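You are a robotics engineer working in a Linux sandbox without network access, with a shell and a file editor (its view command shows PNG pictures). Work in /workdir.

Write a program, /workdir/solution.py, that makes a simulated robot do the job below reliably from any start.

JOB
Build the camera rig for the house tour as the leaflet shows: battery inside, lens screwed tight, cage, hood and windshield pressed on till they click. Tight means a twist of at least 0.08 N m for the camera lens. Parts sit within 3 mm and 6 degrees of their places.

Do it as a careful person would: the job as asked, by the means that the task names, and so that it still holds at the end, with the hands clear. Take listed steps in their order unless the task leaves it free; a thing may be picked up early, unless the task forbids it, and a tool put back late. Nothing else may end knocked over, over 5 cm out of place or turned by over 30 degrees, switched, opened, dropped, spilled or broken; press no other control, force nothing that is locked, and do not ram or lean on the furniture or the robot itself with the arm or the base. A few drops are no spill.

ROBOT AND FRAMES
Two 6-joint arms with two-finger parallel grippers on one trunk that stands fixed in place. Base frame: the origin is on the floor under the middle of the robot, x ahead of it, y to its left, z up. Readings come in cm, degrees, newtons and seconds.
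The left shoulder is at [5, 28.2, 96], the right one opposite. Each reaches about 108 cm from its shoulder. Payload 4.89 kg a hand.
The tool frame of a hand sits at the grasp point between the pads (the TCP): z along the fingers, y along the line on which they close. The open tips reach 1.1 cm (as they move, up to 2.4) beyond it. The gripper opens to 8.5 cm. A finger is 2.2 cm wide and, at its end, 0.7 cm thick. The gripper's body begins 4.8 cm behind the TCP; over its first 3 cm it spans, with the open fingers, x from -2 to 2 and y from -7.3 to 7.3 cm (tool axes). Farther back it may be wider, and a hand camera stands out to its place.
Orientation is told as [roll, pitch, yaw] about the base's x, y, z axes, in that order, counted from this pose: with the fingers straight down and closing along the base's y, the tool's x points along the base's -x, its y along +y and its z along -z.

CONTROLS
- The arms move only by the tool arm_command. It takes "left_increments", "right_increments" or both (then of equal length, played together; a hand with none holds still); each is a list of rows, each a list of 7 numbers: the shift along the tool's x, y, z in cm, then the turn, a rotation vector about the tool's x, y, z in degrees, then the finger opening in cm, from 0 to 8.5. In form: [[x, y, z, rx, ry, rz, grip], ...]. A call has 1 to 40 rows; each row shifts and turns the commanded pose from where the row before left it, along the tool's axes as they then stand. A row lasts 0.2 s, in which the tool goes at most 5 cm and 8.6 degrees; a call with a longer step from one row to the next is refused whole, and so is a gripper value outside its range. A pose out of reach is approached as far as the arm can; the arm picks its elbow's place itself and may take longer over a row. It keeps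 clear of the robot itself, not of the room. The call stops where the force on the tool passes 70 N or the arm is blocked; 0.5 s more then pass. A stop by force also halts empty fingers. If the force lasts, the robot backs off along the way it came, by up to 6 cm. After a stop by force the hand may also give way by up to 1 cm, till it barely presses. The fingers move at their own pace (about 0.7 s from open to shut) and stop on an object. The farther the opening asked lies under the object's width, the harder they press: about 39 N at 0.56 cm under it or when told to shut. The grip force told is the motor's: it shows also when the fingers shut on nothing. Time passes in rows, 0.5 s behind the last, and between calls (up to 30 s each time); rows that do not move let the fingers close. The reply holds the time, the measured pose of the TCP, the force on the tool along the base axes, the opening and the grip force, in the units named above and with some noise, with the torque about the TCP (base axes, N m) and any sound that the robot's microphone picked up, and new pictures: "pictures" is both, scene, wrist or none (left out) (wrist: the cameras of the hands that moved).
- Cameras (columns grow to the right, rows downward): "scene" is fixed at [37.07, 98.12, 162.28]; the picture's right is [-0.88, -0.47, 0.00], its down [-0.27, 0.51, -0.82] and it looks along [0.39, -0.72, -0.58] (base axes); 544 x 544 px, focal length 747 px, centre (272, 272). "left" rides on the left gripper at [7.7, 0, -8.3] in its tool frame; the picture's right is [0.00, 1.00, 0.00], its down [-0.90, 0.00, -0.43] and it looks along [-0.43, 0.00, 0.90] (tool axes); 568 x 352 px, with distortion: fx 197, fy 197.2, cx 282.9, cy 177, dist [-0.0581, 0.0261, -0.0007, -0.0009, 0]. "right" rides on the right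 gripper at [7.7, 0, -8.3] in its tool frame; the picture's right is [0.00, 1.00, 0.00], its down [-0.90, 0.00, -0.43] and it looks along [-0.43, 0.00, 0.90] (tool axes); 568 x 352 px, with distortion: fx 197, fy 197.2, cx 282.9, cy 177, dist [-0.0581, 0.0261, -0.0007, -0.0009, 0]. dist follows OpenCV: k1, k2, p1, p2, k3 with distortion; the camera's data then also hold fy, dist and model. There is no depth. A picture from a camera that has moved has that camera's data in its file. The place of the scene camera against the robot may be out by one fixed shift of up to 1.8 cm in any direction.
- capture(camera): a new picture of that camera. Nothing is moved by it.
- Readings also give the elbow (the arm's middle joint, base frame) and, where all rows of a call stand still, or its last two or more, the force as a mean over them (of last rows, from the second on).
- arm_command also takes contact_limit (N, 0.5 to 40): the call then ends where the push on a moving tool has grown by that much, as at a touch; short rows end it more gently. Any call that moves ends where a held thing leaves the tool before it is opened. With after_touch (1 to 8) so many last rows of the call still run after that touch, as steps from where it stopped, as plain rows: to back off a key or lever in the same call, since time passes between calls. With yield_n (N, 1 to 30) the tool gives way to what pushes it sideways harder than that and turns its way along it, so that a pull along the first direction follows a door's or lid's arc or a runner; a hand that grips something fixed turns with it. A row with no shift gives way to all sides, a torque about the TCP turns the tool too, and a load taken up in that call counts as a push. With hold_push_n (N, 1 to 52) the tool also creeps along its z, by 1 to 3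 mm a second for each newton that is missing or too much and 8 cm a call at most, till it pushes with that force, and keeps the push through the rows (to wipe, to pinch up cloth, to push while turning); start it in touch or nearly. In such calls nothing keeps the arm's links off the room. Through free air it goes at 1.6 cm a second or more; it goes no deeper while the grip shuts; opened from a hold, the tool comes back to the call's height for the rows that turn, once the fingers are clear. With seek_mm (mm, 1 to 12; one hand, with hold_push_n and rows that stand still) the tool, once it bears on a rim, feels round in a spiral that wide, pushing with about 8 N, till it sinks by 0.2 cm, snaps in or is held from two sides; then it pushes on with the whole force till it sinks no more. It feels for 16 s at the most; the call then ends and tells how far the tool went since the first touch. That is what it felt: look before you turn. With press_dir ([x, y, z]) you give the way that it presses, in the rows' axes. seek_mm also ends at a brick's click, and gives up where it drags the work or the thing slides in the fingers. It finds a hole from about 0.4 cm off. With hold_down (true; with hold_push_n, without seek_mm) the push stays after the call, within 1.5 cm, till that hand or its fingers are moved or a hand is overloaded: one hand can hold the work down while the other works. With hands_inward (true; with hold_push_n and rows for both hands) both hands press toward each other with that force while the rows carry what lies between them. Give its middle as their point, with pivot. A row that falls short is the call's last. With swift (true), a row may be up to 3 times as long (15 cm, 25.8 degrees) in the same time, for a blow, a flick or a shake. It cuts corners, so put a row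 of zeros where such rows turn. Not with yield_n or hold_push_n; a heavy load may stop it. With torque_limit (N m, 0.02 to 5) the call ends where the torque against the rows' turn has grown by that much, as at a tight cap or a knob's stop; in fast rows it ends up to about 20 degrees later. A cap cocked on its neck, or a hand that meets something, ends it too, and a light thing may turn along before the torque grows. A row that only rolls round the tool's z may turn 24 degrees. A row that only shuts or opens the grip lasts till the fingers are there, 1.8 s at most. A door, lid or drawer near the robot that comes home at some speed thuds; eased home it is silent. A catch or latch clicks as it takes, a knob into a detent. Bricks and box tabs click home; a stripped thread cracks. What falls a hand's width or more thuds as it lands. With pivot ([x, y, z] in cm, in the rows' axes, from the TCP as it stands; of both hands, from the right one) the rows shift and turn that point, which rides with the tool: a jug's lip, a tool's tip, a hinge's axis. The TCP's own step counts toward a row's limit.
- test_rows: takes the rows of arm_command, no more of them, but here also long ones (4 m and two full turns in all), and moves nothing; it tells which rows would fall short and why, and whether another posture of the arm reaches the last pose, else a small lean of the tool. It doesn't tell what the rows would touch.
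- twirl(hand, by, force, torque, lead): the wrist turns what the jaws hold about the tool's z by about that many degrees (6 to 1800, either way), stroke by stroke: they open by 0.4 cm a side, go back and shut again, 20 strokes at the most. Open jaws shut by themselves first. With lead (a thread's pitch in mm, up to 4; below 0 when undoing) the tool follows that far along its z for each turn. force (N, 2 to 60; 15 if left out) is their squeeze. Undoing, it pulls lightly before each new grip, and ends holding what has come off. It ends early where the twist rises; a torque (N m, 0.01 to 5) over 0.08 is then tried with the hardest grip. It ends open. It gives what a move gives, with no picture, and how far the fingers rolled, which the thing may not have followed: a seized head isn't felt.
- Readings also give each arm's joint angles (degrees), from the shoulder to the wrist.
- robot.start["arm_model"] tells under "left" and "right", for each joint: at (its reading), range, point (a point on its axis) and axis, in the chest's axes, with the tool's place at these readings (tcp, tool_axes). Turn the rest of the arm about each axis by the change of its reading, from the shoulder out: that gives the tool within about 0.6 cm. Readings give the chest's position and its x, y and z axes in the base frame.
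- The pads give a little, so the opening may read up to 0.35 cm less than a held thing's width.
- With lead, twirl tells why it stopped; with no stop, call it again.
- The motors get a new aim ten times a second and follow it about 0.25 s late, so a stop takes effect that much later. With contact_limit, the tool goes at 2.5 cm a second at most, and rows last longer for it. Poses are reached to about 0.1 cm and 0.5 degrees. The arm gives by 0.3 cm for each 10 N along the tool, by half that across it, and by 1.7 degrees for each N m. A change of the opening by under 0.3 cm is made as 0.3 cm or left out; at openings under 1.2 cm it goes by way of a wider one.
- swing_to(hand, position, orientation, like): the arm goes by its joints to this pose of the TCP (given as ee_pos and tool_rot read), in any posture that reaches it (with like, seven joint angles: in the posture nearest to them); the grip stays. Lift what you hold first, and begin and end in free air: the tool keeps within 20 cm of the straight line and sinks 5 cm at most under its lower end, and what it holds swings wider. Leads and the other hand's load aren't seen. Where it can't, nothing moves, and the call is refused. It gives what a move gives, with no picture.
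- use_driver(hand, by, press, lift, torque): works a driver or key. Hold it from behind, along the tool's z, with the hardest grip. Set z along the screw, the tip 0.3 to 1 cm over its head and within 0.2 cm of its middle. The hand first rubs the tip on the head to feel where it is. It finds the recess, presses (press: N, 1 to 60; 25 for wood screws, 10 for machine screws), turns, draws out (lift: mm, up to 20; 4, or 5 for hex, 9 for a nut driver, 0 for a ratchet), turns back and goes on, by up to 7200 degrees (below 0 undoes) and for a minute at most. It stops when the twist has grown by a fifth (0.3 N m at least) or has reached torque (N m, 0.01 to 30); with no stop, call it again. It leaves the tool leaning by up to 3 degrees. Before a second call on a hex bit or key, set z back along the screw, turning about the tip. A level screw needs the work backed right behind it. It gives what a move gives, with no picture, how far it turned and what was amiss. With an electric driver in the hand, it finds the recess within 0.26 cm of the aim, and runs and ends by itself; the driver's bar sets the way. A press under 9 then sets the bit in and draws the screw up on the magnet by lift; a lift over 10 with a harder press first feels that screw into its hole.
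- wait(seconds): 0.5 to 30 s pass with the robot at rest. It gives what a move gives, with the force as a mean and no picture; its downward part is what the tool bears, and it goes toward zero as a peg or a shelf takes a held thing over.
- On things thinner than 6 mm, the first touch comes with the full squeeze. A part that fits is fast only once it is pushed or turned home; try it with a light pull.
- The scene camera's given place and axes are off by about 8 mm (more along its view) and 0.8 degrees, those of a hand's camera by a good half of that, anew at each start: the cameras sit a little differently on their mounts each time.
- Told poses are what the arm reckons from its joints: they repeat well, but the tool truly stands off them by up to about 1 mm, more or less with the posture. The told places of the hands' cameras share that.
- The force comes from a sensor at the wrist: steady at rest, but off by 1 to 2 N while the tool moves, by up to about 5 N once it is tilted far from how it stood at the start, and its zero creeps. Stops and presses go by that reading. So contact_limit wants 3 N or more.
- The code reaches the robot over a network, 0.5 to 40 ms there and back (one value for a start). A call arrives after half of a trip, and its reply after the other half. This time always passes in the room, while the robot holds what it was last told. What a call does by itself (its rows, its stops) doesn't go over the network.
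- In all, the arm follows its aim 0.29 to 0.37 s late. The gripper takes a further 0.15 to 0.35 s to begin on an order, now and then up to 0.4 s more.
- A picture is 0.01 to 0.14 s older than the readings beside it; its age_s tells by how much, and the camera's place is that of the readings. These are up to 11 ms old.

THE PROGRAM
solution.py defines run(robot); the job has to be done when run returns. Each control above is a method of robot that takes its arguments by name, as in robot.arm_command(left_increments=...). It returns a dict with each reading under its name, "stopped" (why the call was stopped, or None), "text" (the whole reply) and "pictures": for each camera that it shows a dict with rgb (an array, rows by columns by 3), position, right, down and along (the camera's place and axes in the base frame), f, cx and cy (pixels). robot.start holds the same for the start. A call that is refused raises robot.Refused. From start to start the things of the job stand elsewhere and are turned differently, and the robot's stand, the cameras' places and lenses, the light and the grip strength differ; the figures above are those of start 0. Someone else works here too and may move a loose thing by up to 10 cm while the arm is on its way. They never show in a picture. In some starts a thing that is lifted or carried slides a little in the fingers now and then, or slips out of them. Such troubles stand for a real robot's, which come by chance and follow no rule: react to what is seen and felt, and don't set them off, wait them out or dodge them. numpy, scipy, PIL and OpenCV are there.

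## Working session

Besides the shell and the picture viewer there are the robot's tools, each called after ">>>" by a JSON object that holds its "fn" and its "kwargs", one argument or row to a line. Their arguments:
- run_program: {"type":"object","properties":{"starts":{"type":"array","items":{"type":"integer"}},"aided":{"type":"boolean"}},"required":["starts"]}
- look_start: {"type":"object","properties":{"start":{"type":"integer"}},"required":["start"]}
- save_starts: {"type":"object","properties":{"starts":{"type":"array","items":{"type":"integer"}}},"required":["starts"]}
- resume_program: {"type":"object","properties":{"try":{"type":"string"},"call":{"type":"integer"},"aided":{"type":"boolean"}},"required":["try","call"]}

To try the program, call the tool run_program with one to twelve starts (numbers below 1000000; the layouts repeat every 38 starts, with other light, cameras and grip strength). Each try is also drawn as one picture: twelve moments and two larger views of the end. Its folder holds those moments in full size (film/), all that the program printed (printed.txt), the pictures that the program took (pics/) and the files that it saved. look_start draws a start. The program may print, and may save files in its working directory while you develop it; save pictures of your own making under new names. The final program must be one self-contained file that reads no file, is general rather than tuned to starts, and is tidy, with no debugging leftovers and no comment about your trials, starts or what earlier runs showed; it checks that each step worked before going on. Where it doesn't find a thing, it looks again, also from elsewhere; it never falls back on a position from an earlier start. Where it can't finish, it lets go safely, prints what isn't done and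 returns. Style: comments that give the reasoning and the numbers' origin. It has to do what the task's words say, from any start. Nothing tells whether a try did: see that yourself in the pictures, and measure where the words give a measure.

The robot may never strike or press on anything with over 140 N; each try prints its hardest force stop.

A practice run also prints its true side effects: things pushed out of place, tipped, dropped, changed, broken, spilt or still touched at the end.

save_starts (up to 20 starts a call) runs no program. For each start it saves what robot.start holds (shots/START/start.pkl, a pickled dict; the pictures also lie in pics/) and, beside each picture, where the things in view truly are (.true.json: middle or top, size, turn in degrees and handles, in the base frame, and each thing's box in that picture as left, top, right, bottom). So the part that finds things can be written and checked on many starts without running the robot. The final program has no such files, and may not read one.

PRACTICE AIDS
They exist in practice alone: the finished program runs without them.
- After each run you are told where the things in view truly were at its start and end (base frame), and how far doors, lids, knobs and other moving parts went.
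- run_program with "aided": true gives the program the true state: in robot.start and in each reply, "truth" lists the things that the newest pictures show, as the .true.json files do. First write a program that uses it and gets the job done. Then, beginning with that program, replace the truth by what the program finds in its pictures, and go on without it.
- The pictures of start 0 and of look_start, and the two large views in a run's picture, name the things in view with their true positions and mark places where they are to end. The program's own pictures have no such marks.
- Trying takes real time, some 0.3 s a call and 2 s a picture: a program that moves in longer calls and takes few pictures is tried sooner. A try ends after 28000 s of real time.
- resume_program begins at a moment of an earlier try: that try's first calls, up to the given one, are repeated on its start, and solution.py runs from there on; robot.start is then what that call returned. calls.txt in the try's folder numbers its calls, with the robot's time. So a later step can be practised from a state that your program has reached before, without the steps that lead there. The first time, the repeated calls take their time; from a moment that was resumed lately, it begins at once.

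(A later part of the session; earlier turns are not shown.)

```bash
cd /workdir; cat src/c_bulk.py src/d_robot.py src/e_parts.py
```

```text
# ----------------------------------------------------------------------------------------------
# Clearances
# ----------------------------------------------------------------------------------------------

class Bulk:
    """Boxes with rounded corners that enclose something; poses may be stacked, (..., n, 4, 4)."""

    def __init__(self, poses, halves, radii):
        self.poses, self.halves, self.radii = poses, halves, radii

    def __add__(self, other):
        lead = np.broadcast_shapes(self.poses.shape[:-3], other.poses.shape[:-3])
        poses = [np.broadcast_to(b.poses, lead + b.poses.shape[-3:]) for b in (self, other)]
        return Bulk(np.concatenate(poses, -3), np.vstack([self.halves, other.halves]),
                    np.r_[self.radii, other.radii])

    def at(self, T):
        return Bulk(T[..., None, :, :] @ self.poses, self.halves, self.radii)

    def grown(self, margin):
        return Bulk(self.poses, self.halves, self.radii + margin)

    def clearance(self, others, enough=3.0):
        """For each stacked pose the gap to the others: never too large, below 0 on overlap."""
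        mine = self.poses.reshape(-1, len(self.radii), 4, 4)
        least = np.full(len(mine), float(enough))
        axes, places = others.poses[:, :3, :3], others.poses[:, :3, 3]
        centres = (mine[..., :3, 3] @ np.hstack(axes)).reshape(*mine.shape[:2], -1, 3)
        centres -= np.einsum("kij,ki->kj", axes, places)
        outside = np.linalg.norm(np.maximum(np.abs(centres) - others.halves, 0), axis=-1)
        reach = np.linalg.norm(self.halves, axis=1) + self.radii
        m, i, k = np.nonzero(outside - reach[:, None] - others.radii < enough)
        # Each near pair in the other box's frame. The gap along any line is a lower bound; it is
        # exact along a face's normal, across two edges, or between the nearest points.
        R, t = np.swapaxes(axes[k], 1, 2) @ mine[m, i, :3, :3], centres[m, i, k]
        a, b, point = self.halves[i], others.halves[k], t
        for _ in range(3):
            on_other = np.clip(point, -b, b)
            local = np.clip(np.einsum("pij,pi->pj", R, on_other - t), -a, a)
            point = t + np.einsum("pij,pj->pi", R, local)
        own = np.swapaxes(R, 1, 2)
        lines = unit(np.concatenate([np.broadcast_to(np.eye(3), R.shape), own,
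                                     (point - np.clip(point, -b, b))[:, None]]
                                    + [np.cross(own, e) for e in np.eye(3)], 1))
        gaps = (np.abs(lines @ t[..., None]) - np.abs(lines) @ b[..., None]
                - np.abs(lines @ R) @ a[..., None])[..., 0]
        gaps[np.linalg.norm(lines, axis=-1) < 0.5] = -np.inf
        np.minimum.at(least, m, gaps.max(1, initial=-np.inf) - self.radii[i] - others.radii[k])
        return least

    def cast(self, eye, rays):
        """For unit rays from the eye: the distance to the first box that does not hold the eye."""
        depth = np.full(len(rays), np.inf)
        for T, half, radius in zip(self.poses.reshape(-1, 4, 4), self.halves, self.radii):
            toward, half = T[:3, 3] - eye, half + radius
            near = np.flatnonzero(toward @ toward - (rays @ toward) ** 2 < half @ half)
            slope = rays[near] @ T[:3, :3] + 1e-12
            middle, reach = toward @ T[:3, :3] / slope, half / np.abs(slope)
            first = (middle - reach).max(1)
            hit = (first < (middle + reach).min(1)) & (first > 0)
            depth[near[hit]] = np.minimum(depth[near[hit]], first[hit])
        return depth


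NOTHING = Bulk(np.zeros((0, 4, 4)), np.zeros((0, 3)), np.zeros(0))


def crate(x, y, z, radius=0.0):
    """A box along the axes; each extent is a (from, to) pair, or a size about zero."""
    ends = np.array([span(x), span(y), span(z)], float)
    return Bulk(pose(ends.mean(1))[None], np.abs(ends @ [-0.5, 0.5])[None], np.array([radius]))


def bar(a, b, radius, width=0.0):
    """A rod from a to b, widened across itself toward x."""
    a, b = np.array(a, float), np.array(b, float)
    across = X if abs(unit(b - a)[0]) < 0.99 else Y
    return crate(width, 0, (0, np.linalg.norm(b - a)), radius).at(frame(a, b - a, across))


def drum(radius, z):
    """An eight-sided prism round a cylinder along z."""
    side = crate(2 * radius, 0.83 * radius, z)
    return sum((side.at(turn(Z, a)) for a in (45, 90, 135)), side)


# ----------------------------------------------------------------------------------------------
# The robot's build
# ----------------------------------------------------------------------------------------------

JOINTS = [0, 1, 3, 4, 5, 6]     # of the seven readings the third belongs to no joint


def rotated(v, axis, degrees):
    a = np.radians(degrees)[..., None]
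    along = axis * (axis * v).sum(-1, keepdims=True)
    return along + (v - along) * np.cos(a) + np.cross(axis, v) * np.sin(a)


class Kinematics:
    """One arm as robot.start describes it: a vertical axis, three parallel ones and a wrist."""

    def __init__(self, start, side):
        model, chest = start["arm_model"][side], np.array(start["chest position"])
        self.at = np.array(model["at"])[JOINTS]
        self.low, self.high = np.array(model["range"])[JOINTS].T
        self.axes = unit(np.array(model["axis"])[JOINTS])
        self.points = np.array(model["point"])[JOINTS] + chest
        x, _, z = np.array(model["tool_axes"])
        self.tool = frame(np.array(model["tcp"]) + chest, z, x)
        self.hand_length = (self.tool[:3, 3] - self.points[4]) @ z
        self.wrist = self.tool[:3, 3] - self.hand_length * z

    def links(self, q):
        """How each of the six links has moved from its described place: (n, 6, 4, 4)."""
        q = np.atleast_2d(q)
        T, moved = np.eye(4), []
        for i in range(6):
            step = np.tile(np.eye(4), (len(q), 1, 1))
            step[:, :3, :3] = Rotation.from_rotvec(
                (q[:, i:i + 1] - self.at[i]) * self.axes[i], degrees=True).as_matrix()
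            step[:, :3, 3] = self.points[i] - step[:, :3, :3] @ self.points[i]
            T = T @ step
            moved.append(T)
        return np.stack(moved, 1)

    def forward(self, q):
        return self.links(q)[:, 5] @ self.tool

    def inverse(self, T):
        """Joint angles (n, 6) for a stack of poses, NaN where out of reach.

        Elbow and wrist stay bent the way they are at the start, so that any two solutions
        are joined by a path that meets no singular posture."""
        T = np.reshape(T, (-1, 4, 4))
        (up, n0, _, _, a5, _), (base, shoulder, elbow, pitch, _, _) = self.axes, self.points
        x, z = T[:, :3, 0], T[:, :3, 2]
        wrist = T[:, :3, 3] - self.hand_length * z
        ahead = unit(np.cross(n0, up)) * np.sign(np.cross(n0, up) @ (self.wrist - base))
        aside = (self.wrist - base) @ n0
        with np.errstate(invalid="ignore"):
            out = np.sqrt((np.cross(wrist - base, up) ** 2).sum(1) - aside ** 2)
            q1 = angle_about(up, out[:, None] * ahead + aside * n0, wrist - base)
            # With the first joint turned back, the next three make a chain in one plane.
            x, z, wrist = (rotated(v, up, -q1) for v in (x, z, wrist - base))
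            axis5 = unit(np.cross(n0, z)) * np.sign(np.cross(n0, self.tool[:3, 2]) @ a5)
            target = base + wrist - axis5 * ((self.wrist - pitch) @ a5) - shoulder
            upper, fore, target = (v - n0 * (v @ n0)[..., None]
                                   for v in (elbow - shoulder, pitch - elbow, target))
            bent = angle_about(n0, upper, fore)
            cosine = ((target ** 2).sum(1) - upper @ upper - fore @ fore) / (
                2 * np.linalg.norm(upper) * np.linalg.norm(fore))
            q3 = np.sign(bent) * np.degrees(np.arccos(cosine)) - bent
        q2 = angle_about(n0, upper + rotated(fore, n0, q3), target)
        total = angle_about(n0, a5, axis5)
        x, z = (rotated(v, n0, -total) for v in (x, z))
        q5 = angle_about(a5, self.tool[:3, 2], z)
        q6 = angle_about(self.axes[5], self.tool[:3, 0], rotated(x, a5, -q5))
        signs = [1, 1, np.sign(self.axes[2] @ n0), np.sign(self.axes[3] @ n0), 1, 1]
        q = self.at + np.stack([q1, q2, q3, total - q2 - q3, q5, q6], 1) * signs
        middle = (self.low + self.high) / 2
        q = middle + wrap(q - middle)
        q[~((q >= self.low) & (q <= self.high)).all(1)] = np.nan
        return q



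def fingertip(width):
    """How far the fingers reach past the TCP: each swings on a link of 5.7 cm."""
    return -3.285 + np.sqrt(32.66 - (width / 2 - 0.58) ** 2)


def finger_links(width):
    """The pivots (0, y, z) of one finger's linkage: inner root, inner end, outer end, knuckle."""
    tip, swing = fingertip(width), np.radians(46) * (1 - width / 8.5) - 0.12
    return np.array([(0, 1.32, -7.75), (0, width / 2 + 0.75, tip - 4.45),
                     (0, width / 2 + 2.55, tip - 5.1),
                     (0, 3.06 + 3.17 * np.cos(swing), -8.35 + 3.17 * np.sin(swing))])


def finger_bulk(width):
    face, tip = width / 2, fingertip(width)
    one = (crate(2.2, (face, face + 0.7), (tip - 3.8, tip - 0.25))
           + crate(1.7, (face, face + 0.7), (tip - 0.3, tip))
           + crate(1.5, (face + 0.7, face + 1.35), (tip - 3.8, tip - 0.6)))
    return one + one.at(turn(Z, 180))


def palm_bulk(width):
    """The hand but for its two finger ends: linkage, body, camera and plug."""
    root, inner, outer, knuckle = finger_links(width)
    one = bar(root, inner, 0.7, 2.6) + bar(inner, outer, 0.7, 1.4) + bar(outer, knuckle, 0.8, 1.2)
    return (one + one.at(turn(Z, 180)) + crate(4.0, 7.6, (-9.0, -5.3))
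            + crate(2.0, 3.0, (-13.0, -11.0), 2.8) + crate((6.5, 10.3), 4.0, (-12.4, -8.5))
            + crate((3.0, 8.0), 3.0, (-14.5, -11.0)) + crate((-5.7, -3.0), 3.4, (-13.0, -8.9)))


def arm_bulk(kin, q):
    """The arm from the shoulder to the flange, at each of the joint angles q."""
    _, shoulder, elbow, pitch, roll, _ = kin.points
    tool, out = kin.tool[:3, 2], unit(kin.wrist - roll)
    upper_end = elbow + kin.axes[1] * (kin.axes[1] @ (shoulder - elbow))
    rods = [(1, shoulder, upper_end, 6.0), (2, elbow, upper_end, 6.5), (2, elbow, pitch, 4.5),
            (3, pitch + 2 * unit(pitch - roll), roll, 4.2), (4, roll - 2 * out, kin.wrist, 4.2),
            (4, kin.wrist - 2 * tool, kin.wrist + 8 * tool, 4.2)]
    links = kin.links(q)
    return sum((bar(a, b, radius).at(links[:, i]) for i, a, b, radius in rods), NOTHING)


# One finger's end, seen from its tip's middle on the gripping face: rubber, plate and backing.
PAD = [Block([(side * x, y, z) for side in (1, -1) for y in layer
              for x, z in ((1.095, -3.76), (1.095, -0.48), (0.95, -0.14), (0.61, 0))], paint)
       for layer, paint in (((0, 0.15), BLACK), ((0.15, 0.67), GREY))]
PAD += [Block([(x, y, z) for x in span(1.38) for y, z in (
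    (0.67, -3.76), (1.35, -3.76), (1.35, -1.16), (1.15, -0.66), (0.67, -0.66))], BLACK)]
PAD_SHAPE, PAD_ROOT = Shape(PAD), crate(2.8, (-0.1, 1.8), (-6, -3.6))


# ----------------------------------------------------------------------------------------------
# The things of the job. Sizes are measured from close pictures and with the gripper's jaws.
# ----------------------------------------------------------------------------------------------

TABLE_TOP, BOARD_TOP = 74.0, 74.8


def tripod_solids():
    """The origin is on the table under the column; the single leg points back, along +y."""
    solids = walls((3.56, 2.96), (2.5, 1.9), (5.2, 10.0), BLACK)
    solids += [box(3.56, 2.96, (4.0, 5.2), BLACK),
               Turned([(0, 2.4), (2.4, 2.4), (2.4, 4.0), (0, 4.0)], BLACK)]
    leg = [(r, y, z) for r, width, heights in ((1.5, 2.24, (2.2, 3.83)), (9.23, 1.42, (0.4, 1.08)))
           for y in span(width) for z in heights]
    return solids + [Block(apply(turn(Z, a), leg), GREY) for a in (90, 210, 330)]


def cage_solids():
    """The origin is under the skirt; the round socket is at -x, the square shoe at +x."""
    return (walls((4.58, 3.98), (3.66, 3.06), (0, 2.85), RED)
            + walls((3.66, 3.06), (2.8, 2.2), (1.15, 2.85), RED)
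            + walls((6.48, 3.98), (5.73, 3.33), (3.4, 4.57), RED)
            + walls((2.38, 2.38), (1.48, 1.48), (3.4, 4.97), METAL, (6.9, 0))
            + [box(16.4, 3.98, (2.85, 3.4), RED),
               Turned([(1.3, 3.4), (1.3, 5.18), (0.86, 5.18), (0.86, 3.4)], BLACK, (-6.7, 0))])


def camera_solids():
    """The origin is on the back; the lens mount faces +z, the red button +y."""
    button = [(1.7 + 0.52 * np.cos(a), y, 1.58 + 0.52 * np.sin(a))
              for a in np.radians(np.arange(22.5, 360, 45)) for y in (2.7, 2.8)]
    return [box(5.6, 5.54, (0, 3.19), PALE), box(4.37, (-1.31, 2.36), (-0.02, 0), BLACK),
            Turned([(1.64, 3.19), (1.64, 3.2), (0, 3.2)], BLACK, (0, 0.57)),
            Turned([(1.19, 3.2), (1.19, 3.62), (0, 3.62)], METAL, (0, 0.57)),
            Turned([(0.82, 3.62), (0.82, 3.72), (0, 3.72)], GREEN, (0, 0.57)), Block(button, RED)]


def light_solids():
    """The origin is under the foot; the panel and the rails for the filter face -y."""
    solids = [box(1.38, 1.38, (0, 2.16), BLACK), box(5.38, (-1.0, 1.16), (2.16, 6.44), BLACK),
              box(4.75, (-1.7, -1.0), (2.16, 2.55), BLACK),
              box(4.75, (-1.7, -1.41), (2.55, 2.89), BLACK),
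              box(4.0, (-1.02, -1.0), (2.86, 6.26), PANEL)]
    for side in (1, -1):
        solids += [box((side * 2.375, side * 2.69), (-1.7, -1.0), (2.16, 6.44), BLACK),
                   box((side * 2.04, side * 2.375), (-1.7, -1.41), (2.89, 6.44), BLACK)]
    return solids


def ring(outer, inner, top, centre):
    return Turned([(outer, 0.8), (outer, top), (inner, top), (inner, 0.8)], BOARD, centre)


SOLIDS = {
    "table": [box(80, 125, (-3, 0), TABLE)],
    "left board": [box(25, 24, (0, 0.8), BOARD),
                   *walls((2.95, 3.55), (1.95, 2.55), (0.8, 2.0), BOARD, (-7, -7))],
    "right board": [box(25, 24, (0, 0.8), BOARD), ring(1.65, 0.85, 2.4, (6, -1)),
                    ring(0.65, 0, 2.0, (6, -8)),
                    *walls((2.5, 2.5), (1.5, 1.5), (0.8, 2.2), BOARD, (6, 7)),
                    *walls((1.4, 5.7), (0.4, 4.7), (0.8, 2.0), BOARD, (-7, -7.5))],
    "leaflet": [box((0.5, 19.5), 42, (0, 0.15), PAPER), box((14, 14.2), 26, (0, 24), PAPER),
                Block([(x + d, y, z) for y in span(42.1) for x, z in ((0, 0.1), (14.9, 26.6))
                       for d in (0, 0.15)], PAPER)],
    "tripod": tripod_solids(),
    "battery": [box(2.4, 1.8, (0, 6.2), BLUE)],
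    "cage": cage_solids(),
    "camera": camera_solids(),
    "lens": [Turned([(0, 0.65), (1.22, 0.65), (1.22, 0), (1.61, 0), (1.66, 0.8), (1.66, 2.28),
                     (1.33, 2.28), (1.33, 3.0), (1.1, 3.0)], BLACK),
             Turned([(1.1, 3.0), (0, 3.05)], GLASS)],
    "hood": [Turned([(1.45, 0), (1.81, 0), (1.81, 0.72), (2.04, 0.72), (2.04, 2.0), (1.68, 2.0),
                     (1.68, 0.8), (1.45, 0.8), (1.45, 0)], GREY)],
    "light": light_solids(),
    "filter": [Block([(side * x, y, z) for side in (1, -1) for y in span(0.28)
                      for x, z in ((2.3, 0), (2.3, 4.82), (1.91, 5.32))], ORANGE)],
    "microphone": [Turned([(0, 0), (0.77, 0), (0.77, 3.82)], BLACK),
                   Turned([(0, 3.82), (1.1, 3.82), (1.1, 4.25), (0.8, 4.25), (0.8, 7.85),
                           (0.6, 8.15), (0, 8.15)], METAL)],
    "windshield": [Turned([(0, 3.9), (0.85, 3.9), (0.85, 0), (1.4, 0), (1.69, 0.42), (1.69, 4.14),
                           (1.55, 4.79), (1.18, 5.39), (0, 5.7)], YELLOW)],
}
BULKS = {
    "table": crate(80, 125, (-74, 0)),
    "left board": crate(25, 24, (0, 0.8)) + crate(2.95, 3.55, (0, 2.0)).at(shift(-7, -7)),
    "right board": sum((crate(x, y, (0, top)).at(shift(*centre)) for x, y, top, centre in (
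        (25, 24, 0.8, (0, 0)), (3.3, 3.3, 2.4, (6, -1)), (1.3, 1.3, 2.0, (6, -8)),
        (2.5, 2.5, 2.2, (6, 7)), (1.4, 5.7, 2.0, (-7, -7.5)))), NOTHING),
    "leaflet": crate((0, 9), 42, (0, 30.5)).at(turn(Y, 29.3)) + crate((8, 19.5), 42, (0, 14)),
    "tripod": sum((crate((-1, 7.8), 2.24, (-1.5, 0)).at(turn(Z, a) @ shift(1.5, 0, 3.85) @ turn(Y, 19.5))
                   for a in (90, 210, 330)), crate(3.56, 2.96, (4, 10)) + crate(4.8, 4.8, (0, 4))),
    "battery": crate(2.4, 1.8, (0, 6.2)),
    "cage": (crate(4.58, 3.98, (0, 2.85)) + crate(16.4, 3.98, (2.85, 3.4))
             + crate(6.48, 3.98, (3.4, 4.57)) + crate((5.71, 8.09), 2.38, (3.4, 4.97))
             + crate((-8.0, -5.4), 2.6, (3.4, 5.18))),
    "camera": crate(5.6, 5.6, (0, 3.2)) + crate(2.4, (-0.63, 1.77), (3.2, 3.72)),
    "lens": drum(1.66, (0, 3.0)),
    "hood": drum(2.04, (0, 2.0)),
    "light": crate(1.38, 1.38, (0, 2.16)) + crate(5.38, (-1.7, 1.16), (2.16, 6.44)),
    "filter": crate(4.6, 0.28, (0, 5.32)),
    "microphone": crate(1.6, 1.6, (0, 8.15)) + crate(2.2, 2.2, (3.82, 4.25)),
    "windshield": drum(1.69, (0, 5.7)),
}


class Thing:
    """Something on the table. spins: how many turns about its z leave it the same. ups: which of
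    its own directions may point up when it lies about; with none it only ever stands flat."""

    def __init__(self, name, spins=1, ups=(), yaws=range(0, 360, 15)):
        self.name, self.shape, self.bulk, self.ups = name, Shape(SOLIDS[name]), BULKS[name], ups
        self.symmetries = turn(Z, np.arange(0, 360, 360 / spins))
        self.stances = np.zeros((0, 4, 4))
        for up in ups or [Z]:
            for T in turn(Z, yaws) @ inv(frame((0, 0, 0), up, Y if up[0] else X)):
                if not (gap(T @ self.symmetries, self.stances[:, None])[1] < 1).any():
                    self.stances = np.r_[self.stances, [T]]
        self.pose = None

    @property
    def middle(self):
        return apply(self.pose, self.shape.middle)
```

```bash
cd /workdir; cat src/f_view.py src/g_fit.py
```

```text
# ----------------------------------------------------------------------------------------------
# Pictures
# ----------------------------------------------------------------------------------------------

# Where a hand's camera is meant to sit in the tool frame (x: picture's right, z: its view).
CAMERA_MOUNT = frame((7.7, 0, -8.3), (-0.4304, 0, 0.9026), Y)


# Each paint's colours from full light to deep shade, with their share in per cent. They are read
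# from the hands' pictures after scaling these so that the table's median colour is WOOD.
WOOD = (200, 153, 100)
SWATCHES = {
    BLACK: "5e5a58:12 67503a:5 403b39:15 34261c:29 2f251e:31 180b0a:2 0f0d0c:6",
    GREY: "848080:64 5b504a:14 523f31:16 332e2a:5",
    PALE: "b4afac:70 857669:12 7b6c5e:12 64503f:6",
    METAL: "c2bab6:13 857972:19 8b7056:9 64564a:22 5e4d3e:23 654933:7 3f1814:6",
    RED: "ec8b81:8 da5349:7 ae2c22:26 752b1c:11 85180c:11 711610:30 4b0604:6",
    BLUE: "8392b5:11 526b9b:13 4166a0:14 635f68:11 625551:9 3d455d:25 3c3c47:17",
    GLASS: "c8c7cb:6 7b7980:9 53535f:16 47495a:18 393f53:51",
    GREEN: "e6e8eb:6 737a76:11 44514d:14 304340:14 28423f:21 213e3c:26 193d3c:7",
    ORANGE: "d2a779:5 ba854d:11 b87d3d:19 bc7b34:15 b97226:21 9b5c20:17 915621:12",
    YELLOW: "c3a260:8 c7aa4f:11 c0a23b:15 bd9e2e:28 916a17:13 7f5c25:11 7f5919:14",
    PANEL: "a5906e:44 847051:32 725d3e:16 5e5141:8",
    PAPER: "c8bcb2:83 95695f:5 6c6157:12",
    BOARD: "c8b28e:95 69533a:5",
    TABLE: "d6ae84:10 cea06c:15 c79661:30 be8d58:45",
    ROOM: "918379:14 786d67:42 635851:19 5e4e41:14 4f2a17:3 292523:8",
}
# Colours are compared by brightness, warmth and greenness, each in units of its usual scatter.
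TONES = np.array([[1 / 3, 1, -0.5], [1 / 3, 0, 1], [1 / 3, -1, -0.5]]) / [0.16, 0.1, 0.04]


def tone(colours):
    return (np.log(np.add(colours, 15.0)) @ TONES).astype(np.float32)


PAINT_TONES = [tone([list(bytes.fromhex(s[:6])) for s in text.split()]) for text in SWATCHES.values()]
PAINT_SHARES = [[int(s[7:]) for s in text.split()] for text in SWATCHES.values()]
MEAN_TONES = np.array([np.average(t, 0, s) for t, s in zip(PAINT_TONES, PAINT_SHARES)])
# A face that looks up is brighter than an upright one, which the table's wood tints warm.
LIT = np.array([3.5, -3.0, 0.0])


def paint_odds(colours):
    """The log likelihood of each colour (n, 3) under each paint: (n, paints)."""
    tones = tone(colours)
    odds = np.zeros((len(SWATCHES), len(tones)), np.float32)
    for paint in SWATCHES:
        for swatch, share in zip(PAINT_TONES[paint], PAINT_SHARES[paint]):
            apart = tones - swatch
            # Student's t with five degrees of freedom: its long tails forgive odd light.
            odds[paint] += share / (1 + np.einsum("ij,ij->i", apart, apart) / 5) ** 4
    return np.log(odds.T + 0.02 * odds.mean(0)[:, None] + 0.01)


class Eye:
    """A hand's camera: its lens, how it sits off its told place, and its colour cast."""

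    def __init__(self, picture):
        self.size = np.array(np.shape(picture["rgb"])[1::-1])
        self.focal = np.array([picture["f"], picture.get("fy", picture["f"])])
        self.centre = np.array([picture["cx"], picture["cy"]])
        self.dist = np.array(picture.get("dist", np.zeros(5)), float)
        self.error = np.eye(4)
        self.gain = np.ones(3, np.float32)
        # One ray for each square of 2 x 2 pixels, in the camera's own frame.
        grid = np.stack(np.meshgrid(*(np.arange(0.5, n, 2) for n in self.size)), -1)
        flat = cv2.undistortPointsIter(((grid - self.centre) / self.focal).reshape(-1, 1, 2),
                                       np.eye(3), self.dist, None, None, (3, 20, 1e-7))[:, 0]
        self.rays, self.grid_shape = unit(np.c_[flat, np.ones(len(flat))]), grid.shape[:2]

    def pixels(self, points):
        """Where points in the camera's own frame are seen (OpenCV's lens model)."""
        depth = np.maximum(points[..., 2], 0.5)
        x, y = (np.clip(points[..., i] / depth, -2, 2) for i in (0, 1))
        k1, k2, p1, p2, k3 = self.dist.tolist()
        r2 = x * x + y * y
        near = np.minimum(r2, 3.2)      # the model holds only out to the picture's corners
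        scale = 1 + near * (k1 + near * (k2 + near * k3))
        (cx, cy), (fx, fy) = self.centre.tolist(), self.focal.tolist()
        return np.stack([cx + fx * (x * scale + 2 * p1 * x * y + p2 * (r2 + 2 * x * x)),
                         cy + fy * (y * scale + 2 * p2 * x * y + p1 * (r2 + 2 * y * y))], -1)

    def inside(self, pixels, margin=0):
        (u, v), (right, bottom) = np.moveaxis(pixels, -1, 0), (self.size - 1 - margin).tolist()
        return (u >= margin) & (u <= right) & (v >= margin) & (v <= bottom)


class View:
    """One picture, with the robot as it stood in it."""

    def __init__(self, picture, eye, robot_bulk, pads):
        self.rgb = np.asarray(picture["rgb"], np.uint8)
        self.told = frame(np.array(picture["position"]), picture["along"], picture["right"])
        self.eye, self.robot_bulk, self.pads = eye, robot_bulk, pads
        self.arm_error = np.eye(4)
        self.drawn = {}

    @property
    def pose(self):
        return self.told @ self.arm_error @ self.eye.error

    def project(self, points):
        return self.eye.pixels(apply(inv(self.pose), points))

    def image(self):
        return self.rgb.astype(np.float32) / 255

    def colours(self):
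        """The picture at half its size, one row for each of the eye's rays."""
        small = cv2.resize(self.rgb, self.eye.grid_shape[::-1], interpolation=cv2.INTER_AREA)
        return small.reshape(-1, 3).astype(np.float32)

    def odds(self):
        return paint_odds(self.colours * self.eye.gain)

    def draw(self, thing):
        """Depth and paint along each of the eye's rays, of one thing or (None) of the robot."""
        T = self.pose if thing is None else inv(thing.pose) @ self.pose
        if thing not in self.drawn or not np.allclose(self.drawn[thing][0], T, atol=0.004):
            rays = self.eye.rays @ T[:3, :3].T
            if thing is None:
                depth, paint = self.robot_bulk.grown(0.1).cast(T[:3, 3], rays), ROOM
            else:
                depth, _, paint = thing.shape.cast(T[:3, 3], rays)
            hit = np.flatnonzero(np.isfinite(depth))
            self.drawn[thing] = T, hit, depth[hit], np.broadcast_to(paint, depth.shape)[hit]
        return self.drawn[thing][1:]


class Backdrop:
    """What a view should show of the things that are known, to weigh guesses against."""

    def __init__(self, view, things):
        self.view, self.back = view, inv(view.pose)
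        self.depth = np.full(len(view.eye.rays), 500.0, np.float32)
        self.paint = np.full(len(view.eye.rays), ROOM)
        for thing in [None, *things]:
            hit, depth, paint = view.draw(thing)
            nearer = depth < self.depth[hit]
            self.depth[hit[nearer]], self.paint[hit[nearer]] = depth[nearer], paint[nearer]
        # A single pixel counts for 3 at most, since neighbouring ones err together.
        known = view.odds[np.arange(len(self.paint)), self.paint]
        self.gains = np.clip(view.odds - known[:, None], -3, 3)

    def cells(self, points):
        """For points in the camera's frame: the number of the ray, and whether they are seen."""
        eye = self.view.eye
        pixels = eye.pixels(points)
        seen = eye.inside(pixels) & (points[..., 2] > 3)
        column, row = np.moveaxis(((pixels + 0.5) / 2).astype(np.int32), -1, 0)
        cell = (row * eye.grid_shape[1] + column) * seen
        distance = np.sqrt(np.einsum("...i,...i->...", points, points))
        return cell, seen & (distance < self.depth[cell] + 0.5)


# ----------------------------------------------------------------------------------------------
# Fine fitting: things and cameras are moved till the models' edges lie on those in the pictures
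# ----------------------------------------------------------------------------------------------

class Freedom:
    """A way in which some things may be off together: sigma holds how far, in cm along and in
    degrees about the axes of the pivot."""

    def __init__(self, things, pivot, sigma):
        self.things, self.pivot, self.sigma = things, pivot.copy(), np.array(sigma, float)
        self.moved = np.zeros(6)

    def move(self, step):
        self.moved += step
        D = self.pivot @ small_move(step) @ inv(self.pivot)
        self.pivot = D @ self.pivot
        for thing in self.things:
            thing.pose = D @ thing.pose


def small_move(step):
    return pose(step[..., :3]) @ turn(step[..., 3:])


def loose(thing, cm=1.0, degrees=10.0):
    return Freedom([thing], thing.pose @ pose(thing.shape.middle), [cm] * 3 + [degrees] * 3)


def standing(things, cm=1.0, degrees=10.0):
    """Flat on the table: free to slide and turn, but hardly to lift or lean."""
    return Freedom(things, things[0].pose, [cm, cm, 0.01, 0.05, 0.05, degrees])


def first_hit(eye, rays, bulk, things):
    """Along each ray: the distance to the robot's bulk or to one of the things, and its paint."""
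    depth, paint = bulk.cast(eye, rays), np.full(len(rays), ROOM)
    for thing in things:
        back = inv(thing.pose)
        distance, _, hit = thing.shape.cast(apply(back, eye), rays @ back[:3, :3].T)
        paint, depth = np.where(distance < depth, hit, paint), np.minimum(distance, depth)
    return depth, paint


class Edges:
    """The edge points of one shape that one view should show, and the change of tone at each."""

    def __init__(self, view, shape, T, bulk, others):
        eye, self.view = view.pose[:3, 3], view
        distance = np.linalg.norm(apply(T, shape.middle) - eye)
        step = 1 + int(distance / 25) + int(shape.radius / 12)      # about 3 pixels apart
        points, across, paints, normals = shape.outline(apply(inv(T), eye), step)
        # An edge needs two free pixels on either side.
        aside = across * 2 * distance / view.eye.focal[0]
        rays = apply(T, np.vstack([points - aside, points + aside])) - eye
        depth, behind = first_hit(eye, unit(rays), bulk, others)
        seen = (depth > np.linalg.norm(rays, axis=1) - 0.1).reshape(2, -1).all(0)
        seen &= view.eye.inside(view.project(apply(T, points)), 5)
        lit = np.where(paints < 0, 0, np.clip(normals @ T[2, :3], 0, 1) - 0.4)
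        paints = np.where(paints < 0, behind.reshape(2, -1), paints)
        tones = MEAN_TONES[paints] + lit[..., None] * LIT
        change = (tones[1] - tones[0]) * ~np.isin(paints, (ROOM, PAPER)).any(0)[:, None]
        self.points, self.across, self.change = points[seen], across[seen], change[seen]

    def measure(self, T, sigma):
        """For each point: how many pixels across the edge the picture has it, how clearly, and
        how the point's pixel would follow a shift in the base frame."""
        points, view = apply(T, self.points), self.view
        pixels = view.project(points)
        slope = np.stack([view.project(points + 1e-3 * e) - pixels for e in (X, Y, Z)], -1) / 1e-3
        across = self.across @ T[:3, :3].T
        along = unit((slope @ np.cross(across, points - view.pose[:3, 3])[..., None])[..., 0])
        normal = along[:, ::-1] * [1, -1]
        normal *= np.sign((normal[:, None] @ slope @ across[..., None])[:, 0])
        offsets = np.arange(-3 * sigma - 1.5, 3 * sigma + 1.51, 0.5)
        line = (pixels[:, None] + offsets[:, None] * normal[:, None]).astype(np.float32)
        profile = np.mean([cv2.remap(view.image, line + np.float32(k * along[:, None]), None,
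                                     cv2.INTER_CUBIC, borderMode=cv2.BORDER_REPLICATE)
                           for k in (-1, 0, 1)], 0)
        gradient = 2 * ndimage.gaussian_filter1d(profile, 1.2, 1, order=1)
        level = ndimage.gaussian_filter1d(profile, 3, 1)
        change = np.linalg.norm(gradient, axis=2)
        # An edge hardly counts where its tone goes against a clear expectation, as does that of
        # a thin rim's other side.
        agrees = (unit(gradient / (level + 0.06) @ TONES) @ unit(self.change)[..., None])[..., 0]
        sure = np.clip(np.linalg.norm(self.change, axis=1, keepdims=True) / 2 - 0.5, 0, 1)
        trust = 1 - sure * np.clip(0.5 - 1.5 * agrees, 0, 0.9)
        contrast = change / (level.mean(2) + 0.1)
        # Of the steepest places take the nearest one that is clear; grain stays under 0.015.
        peak = (change[:, 1:-1] > change[:, :-2]) & (change[:, 1:-1] >= change[:, 2:])
        merit = peak * (trust * np.minimum(contrast, 0.12)
                        * np.exp(-0.5 * (offsets / sigma) ** 2))[:, 1:-1]
        k, each = merit.argmax(1) + 1, np.arange(len(points))
        before, top, after = (change[each, k + i] for i in (-1, 0, 1))
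        between = np.clip(0.5 * (before - after) / np.minimum(before - 2 * top + after, -1e-9), -1, 1)
        clear = np.clip((contrast[each, k] - 0.015) / 0.08, 0, 1) * trust[each, k] * (merit.max(1) > 0)
        return points, offsets[k] + 0.5 * between, clear, (normal[..., None] * slope).sum(1)


def lever(pivot, points, slope):
    """How the pixels follow a small move along and about the axes of the pivot."""
    slope = slope @ pivot[:3, :3]
    return np.c_[slope, np.radians(np.cross(apply(inv(pivot), points), slope))]


def fit(views, freedoms, scene, sigmas=(3, 2.5, 2, 1.7, 1.4, 1.2, 1, 0.8, 0.8), arm_error=0.05, calibrate=False):
    """Gauss-Newton on the edges, which are looked for within ever fewer pixels (sigmas).

    Each picture's own place may be off by arm_error cm. With calibrate, the cameras' seats on
    their mounts are found too, for which the finger pads in each picture serve as marks.
    Returns for each thing the share of its edges that the pictures show where they should be."""
    things = list(dict.fromkeys(thing for f in freedoms for thing in f.things))
    eyes = list(dict.fromkeys(view.eye for view in views)) if calibrate else []
    unknowns = freedoms + views + eyes
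    column = {unknown: 6 * i + np.arange(6) for i, unknown in enumerate(unknowns)}
    spread = np.concatenate([f.sigma for f in freedoms]
                            + [[arm_error] * 3 + [2 * arm_error] * 3] * len(views)
                            + [[1.0] * 6] * len(eyes))
    for view in views:
        view.arm_error = np.eye(4)
    for turn_number, sigma in enumerate(sigmas):
        if turn_number % 3 == 0:
            seen = [(thing, None, Edges(view, thing.shape, thing.pose, view.robot_bulk,
                                        [t for t in scene if t is not thing]))
                    for view in views for thing in things]
            seen += [(None, T, Edges(view, PAD_SHAPE, T, PAD_ROOT.at(T), []))
                     for view in views if calibrate for T in view.pads]
        so_far = np.concatenate([f.moved for f in freedoms] + [
            np.r_[E[:3, 3], turn_vector(E)]
            for E in [view.arm_error for view in views] + [eye.error for eye in eyes]])
        H, b = np.diag(spread ** -2.0), -so_far / spread ** 2
        found = {thing: [] for thing in things}
        for thing, T, edges in seen:
            if len(edges.points) < 4:
                continue
            view = edges.view
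            points, off, clear, slope = edges.measure(thing.pose if thing else T, sigma)
            levers = {f: lever(f.pivot, points, slope) for f in freedoms if thing in f.things}
            if thing:
                levers[view] = -lever(view.pose, points, slope)
                found[thing].append(np.minimum(2 * clear, 1) * (np.abs(off) < 1))
            if calibrate:
                levers[view.eye] = -lever(view.pose, points, slope)
            J, at = np.hstack(list(levers.values())), np.concatenate([column[u] for u in levers])
            weight = clear / (1 + (off / (0.6 * sigma)) ** 2) * (1.0 if thing else 0.15)
            H[np.ix_(at, at)] += J.T @ (J * weight[:, None])
            b[at] += J.T @ (weight * off)
        step = np.linalg.solve(H, b)
        for f in freedoms:
            f.move(step[column[f]])
        for view in views:
            view.arm_error = view.arm_error @ small_move(step[column[view]])
        for eye in eyes:
            eye.error = eye.error @ small_move(step[column[eye]])
    return {thing: np.concatenate(shares + [np.zeros(5)]).mean() for thing, shares in found.items()}
```

```bash
cd /workdir; cat src/h_search.py; cat tmp/t12.py tmp/t13.py tmp/all13.sh tmp/dev.py
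```

```text
# ----------------------------------------------------------------------------------------------
# Searching: guesses at a thing's pose are weighed by how much better they explain the colours
# ----------------------------------------------------------------------------------------------

# All that the hands' cameras can survey, in cells of 1 cm: their x and y.
FIELD = np.stack(np.meshgrid(np.arange(45, 150.0), np.arange(-85, 86.0), indexing="ij"), -1)


def weigh(shape, guesses, backdrops, count=64):
    """For each guessed pose: the gain in log likelihood times the area that it covers (cm2, as a
    mean over the views), the mean gain of a visible point, and how many views' worth is seen."""
    points, paints, areas = shape.faces
    total, gain, seen = np.zeros((3, len(guesses)))
    for backdrop in backdrops:
        T = (backdrop.back @ guesses).astype(np.float32)
        middle = apply(T, shape.middle[None])[:, 0]
        some = np.flatnonzero(middle[:, 2] + shape.radius > 0.45 * np.linalg.norm(middle, axis=1))
        axes = T[some, :3, :3]
        side = ((middle[some, None] @ axes)[:, 0] @ -DIRECTIONS.T).argmax(1)
        cell, visible = backdrop.cells(
            points[side, :count] @ np.swapaxes(axes, 1, 2) + T[some, None, :3, 3])
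        mean = (backdrop.gains[cell, paints[side, :count]] * visible).mean(1)
        total[some] += mean * areas[side]
        gain[some] += mean
        seen[some] += visible.mean(1)
    return total / (seen + 0.15 * len(backdrops)), gain / (seen + 0.02), seen


def lowest(shape, poses):
    return (poses[..., 2, :3] @ shape.hull.T).min(-1) + poses[..., 2, 3]


def climb(shape, guesses, backdrops, sigma, rounds=10, count=64):
    """Improves each guess by random steps along and about the base's axes: every round moves to
    the mean of its best tenth, and the next one draws its steps 0.78 times as long."""
    random = np.random.default_rng(0)
    each = np.arange(len(guesses))[:, None]
    for shrunk in 0.78 ** np.arange(rounds):
        pivots = pose(apply(guesses, shape.middle[None]))
        steps = random.normal(size=(len(guesses), 120, 6)) * sigma * shrunk
        tried = pivots @ small_move(steps) @ inv(pivots) @ guesses[:, None]
        scores = weigh(shape, tried.reshape(-1, 4, 4), backdrops, count)[0].reshape(steps.shape[:2])
        if sigma[2]:        # nothing reaches into the table
            scores -= shape.radius ** 2 * np.maximum(TABLE_TOP - 0.1 - lowest(shape, tried), 0)
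        step = steps[each, np.argsort(-scores)[:, :12]].mean(1, keepdims=True)
        guesses = (pivots @ small_move(step) @ inv(pivots))[:, 0] @ guesses
    return guesses


def get_used_to(eye, views):
    """First estimates of a camera's colour cast and of its shift on the mount, from pictures
    of the table that were all taken with the jaws equally open."""
    wood = []
    for view in views:
        T = view.pose
        rays = eye.rays @ T[:3, :3].T
        x, y, _ = (T[:3, 3] + rays * (TABLE_TOP - T[2, 3]) / np.minimum(rays[:, 2:], -1e-6)).T
        ahead = (x > 66) & (x < 100) & (np.abs(y) < 55)     # mostly table, wherever it stands
        ahead[view.draw(None)[0]] = False
        wood.append(view.colours[ahead])
    wood = np.vstack(wood)
    warmth = tone(wood)[:, 1]
    eye.gain = (WOOD / np.median(wood[warmth > np.median(warmth) - 1], 0)).astype(np.float32)
    # The fingers are where no picture shows wood. Their outline must have wood on its outside only.
    free = np.any([view.odds[:, [TABLE, BOARD]].max(1) > view.odds[:, [BLACK, GREY]].max(1) + 1
                   for view in views], 0).reshape(eye.grid_shape)
    points, outward = [], []
    for T in inv(views[0].told) @ views[0].pads:
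        on_pad, across, paints, _ = PAD_SHAPE.outline(inv(T)[:3, 3])
        side = (paints[1] < 0) * 1.0 - (paints[0] < 0)
        points.append(apply(T, on_pad[side != 0]))
        outward.append((across * side[:, None])[side != 0] @ T[:3, :3].T)
    points, outward, best = np.vstack(points), np.vstack(outward), np.zeros(3)
    for step in (0.25, 0.1, 0.04):
        shifts = best + step * np.array(list(itertools.product(range(-7, 8), repeat=3))) * [1, 1, 1.7]
        outside, inside = (ndimage.map_coordinates(1.0 * free, np.moveaxis(eye.pixels(
            points + sign * (step + 0.05) * outward - shifts[:, None])[..., ::-1] - 0.5, -1, 0) / 2,
            order=1) for sign in (1, -1))
        best = shifts[(outside - inside).sum(1).argmax()]
    eye.error = pose(best)


def gain_map(backdrops, paints, height):
    """For each cell of the FIELD, this high over the table: how much one of the paints gains."""
    points = np.dstack([FIELD, np.full(FIELD.shape[:2], TABLE_TOP + height)])
    total, seen = np.zeros((2, *FIELD.shape[:2]))
    for backdrop in backdrops:
        cell, visible = backdrop.cells(apply(backdrop.back, points))
        total[visible] += backdrop.gains[cell[visible]][:, paints].max(-1)
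        seen += visible
    return total / (seen + 1)


def find_table(table, views):
    """The table stands square to the robot; it is where a rectangle of its size holds most wood."""
    wood = gain_map([Backdrop(view, []) for view in views], [TABLE, BOARD], 0)
    size = (table.shape.high - table.shape.low)[:2].round().astype(int)
    best = ndimage.uniform_filter(wood, size, mode="constant").argmax()
    table.pose = shift(*FIELD.reshape(-1, 2)[best], TABLE_TOP)
    return fit(views, [standing([table])], [table], (5, 4, 3, 2, 1.5), 0.3)[table]


def likely_places(thing, backdrops, where, count=60):
    """Spots where the views show one of the thing's paints unexplained."""
    radius, paints = thing.shape.radius, np.unique(thing.shape.faces[1])
    best = np.max([ndimage.gaussian_filter(gain_map(backdrops, paints, height), radius / 6)
                   for height in ((0.6, 1.8, 3.1, 4.6) if thing.ups else (0.6,))], 0)
    best[~where] = -np.inf
    places = []
    while len(places) < count and best.max() > -np.inf:
        places.append(FIELD.reshape(-1, 2)[best.argmax()])
        best[np.linalg.norm(FIELD - places[-1], axis=-1) < 1 + radius / 10] = -np.inf
    return np.array(places)


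def distinct(thing, guesses, scores, count):
    """The best guesses that do not stand for the same pose."""
    kept, scores = [], scores.copy()
    middles = apply(guesses, thing.shape.middle[None])[:, 0]
    while len(kept) < count and scores.max() > -np.inf:
        kept.append(scores.argmax())
        near = np.flatnonzero(np.linalg.norm(middles - middles[kept[-1]], axis=1)
                              < 1 + thing.shape.radius / 4)
        turned = gap(guesses[kept[-1]] @ thing.symmetries, guesses[near, None])[1].min(1)
        scores[near[turned < 35]] = -np.inf
    return guesses[kept]


def settle_on(thing, guesses, views, scene, backdrops):
    """Fits the edges from each guess and keeps the pose that colours and edges back best."""
    results = []
    for guess in guesses:
        thing.pose = guess
        freedom = loose(thing) if thing.ups else standing([thing])
        support = fit(views, [freedom], scene, arm_error=0.05 if thing.ups else 0.15)[thing]
        score, gain, _ = weigh(thing.shape, thing.pose[None], backdrops, 400)
        results.append((score[0] * support, gain[0], support, thing.pose))
    DEBUG.append(results)
    _, gain, support, thing.pose = max(results, key=lambda result: result[0])
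    return gain, support


DEBUG = []


def search(thing, views, scene, where):
    """Looks for the thing all over the table, in every way that it may lie."""
    shape, others = thing.shape, [t for t in scene if t is not thing]
    backdrops = [Backdrop(view, others) for view in views]
    stances = pose(-apply(thing.stances, shape.middle[None])[:, 0] * [1, 1, 0]) @ thing.stances
    stances[:, 2, 3] += TABLE_TOP + (0.4 - lowest(shape, stances) if thing.ups else 0)
    places = likely_places(thing, backdrops, where)
    guesses = (pose(np.c_[places, np.zeros(len(places))])[:, None] @ stances).reshape(-1, 4, 4)
    count = 32 if shape.radius < 12 else 200
    guesses = distinct(thing, guesses, weigh(shape, guesses, backdrops, count)[0], 12)
    reach = 0.5 + shape.radius / 12
    sigma = [reach, reach, 0.5, 12, 12, 12] if thing.ups else [reach, reach, 0, 0, 0, 8]
    guesses = climb(shape, guesses, backdrops, np.array(sigma), 10, 2 * count)
    scores = weigh(shape, guesses, backdrops, 400)[0]
    best = scores >= scores.max() - 0.2 * abs(scores.max())
    near = [view for view in views if view.eye.inside(view.project(
        apply(guesses[best], shape.middle[None])), -20 * shape.radius).any()]
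    return settle_on(thing, distinct(thing, guesses[best], scores[best], 4), near, scene, backdrops)
from sv import *
SIX=[Z,-Z,Y,-Y,X,-X]
def make():
    return {t.name:t for t in [Thing('table',yaws=[0]),Thing('left board',yaws=range(-45,46,15)),Thing('right board',yaws=range(-45,46,15)),Thing('leaflet',yaws=range(-45,46,15)),Thing('tripod'),Thing('cage',1,SIX[:4]),Thing('camera',1,SIX),Thing('battery',2,[Z,Y,X]),Thing('windshield',24,[Z,-Z,Y]),Thing('light',1,SIX),Thing('filter',2,[Z,Y,X]),Thing('microphone',24,[Z,-Z,Y]),Thing('lens',24,[Z,-Z,Y]),Thing('hood',24,[Z,-Z,Y])]}
def balance(V,eyes):
    for e in eyes.values(): get_used_to(e,[v for v in V if v.eye is e])
def ev(e): return np.r_[e.error[:3,3],turn_vector(e.error)]
def drawall(v,S):
    im=cv2.resize(v.rgb,None,fx=1.5,fy=1.5,interpolation=cv2.INTER_CUBIC)
    for t in S:
        e=Edges(v,t.shape,t.pose,NOTHING if t.shape is PAD_SHAPE else v.robot_bulk,[x for x in S if x is not t])
        for p in (v.project(apply(t.pose,e.points))+.5)*1.5-.5: cv2.circle(im,(int(p[0]*16),int(p[1]*16)),8,(0,255,0),-1,cv2.LINE_AA,4)
    return im
def dosearch(x,V,S):
    if x.name=='table': DEBUG.append([]); return 2,find_table(x,V)
    tb=S[0]; on=(np.abs(FIELD-tb.middle[:2])<tb.shape.high[:2]-1).all(-1)
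    if 'board' in x.name: on&=(FIELD[...,1]>tb.middle[1])==('left' in x.name)
    if len(S)>3: on&=~(np.abs(apply(inv(S[3].pose),np.dstack([FIELD,FIELD[...,0]*0+74]))[...,:2]-[20,0])<[20.5,22]).all(-1)
    return search(x,V,S,on)
if __name__=='__main__':
  TH=make(); t=time.time(); [x.shape.faces for x in TH.values()]; print('faces',time.time()-t)
  for i in map(int,sys.argv[1:]):
    V,eyes=survey(i); balance(V,eyes); S=[]; print(i,[e.gain for e in eyes.values()])
    for n,x in TH.items():
        t=time.time(); g,s=dosearch(x,V,S); S.append(x)
        print(n,'%.1fs gain %.2f sup %.2f'%(time.time()-t,g,s),x.middle,x.pose[2,:3],'%.0f'%angle_about(Z,X,x.pose[:3,0]),['%.1f/%.2f'%(r[0],r[2]) for r in DEBUG[-1]])
        if n=='tripod':
            t=time.time(); r=fit(V,[standing([y]) for y in S],S,(5,4,3,2,1.5,1,1,.8,.8),calibrate=True); print(' cal %.1fs'%(time.time()-t),*[np.r_[e.error[:3,3],turn_vector(e.error)] for e in eyes.values()],np.array(list(r.values())))
    grid([drawall(V[k],S) for k in (2,4,6,9,11,13)],2)
def loadres(i,TH):
    V,eyes=survey(i); e,P,res=pickle.load(open(f'/workdir/tmp/res/{i}.pkl','rb'))
    for s in eyes: eyes[s].error,eyes[s].gain=e[s]
    for n in TH: TH[n].pose=P[n]
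    return V,eyes,res
from t12 import *
TH=make(); os.makedirs('res',exist_ok=True)
for i in map(int,sys.argv[1:]):
    V,eyes=survey(i); balance(V,eyes); S=[]; tr={t['name']:t for t in things(i)}; out=[]; t0=time.time(); res={}
    for n,x in TH.items():
        g,s=dosearch(x,V,S); S.append(x); res[n]=(g,s,[r[:3] for r in DEBUG[-1]])
        if n=='tripod': fit(V,[standing([y]) for y in S],S,(5,4,3,2,1.5,1,1,.8,.8),calibrate=True)
        msg=''
        if TN.get(n) in tr:
            t=tr[TN[n]]; d=np.linalg.norm(x.middle-t['centre']); tilt=angle_between(Z,x.pose[:3,2]); dy=wrap((angle_about(Z,X,x.pose[:3,0])-t['yaw'])*len(x.symmetries))/len(x.symmetries)
            if d>.55 or abs(tilt-t['tilt'])>6 or (abs(dy)>6 and tilt<45 and len(x.symmetries)<3): msg='d%.1f tilt %.0f/%d dy%.0f'%(d,tilt,t['tilt'],dy)
        if msg or g<1.3 or s<.5: out.append('%s g%.1f s%.2f %s'%(n,g,s,msg))
    print(i,'%.0fs'%(time.time()-t0),'; '.join(out),flush=True)
    pickle.dump(({s:(e.error,e.gain) for s,e in eyes.items()},{n:x.pose for n,x in TH.items()},res),open(f'res/{i}.pkl','wb'))
export OMP_NUM_THREADS=1 OPENBLAS_NUM_THREADS=1; (python t13.py $(seq 0 11) > o1.txt 2>&1 & python t13.py $(seq 12 23) > o2.txt 2>&1; wait); cat o1.txt o2.txt
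import sys,glob,pickle,json,time
for _f in sorted(glob.glob('/workdir/src/[a-z]_*.py')):
    exec(compile(open(_f).read(),_f,'exec'))
np.set_printoptions(precision=2,suppress=True,linewidth=170)
def start(i): return pickle.load(open(f'/workdir/shots/{i}/start.pkl','rb'))
```

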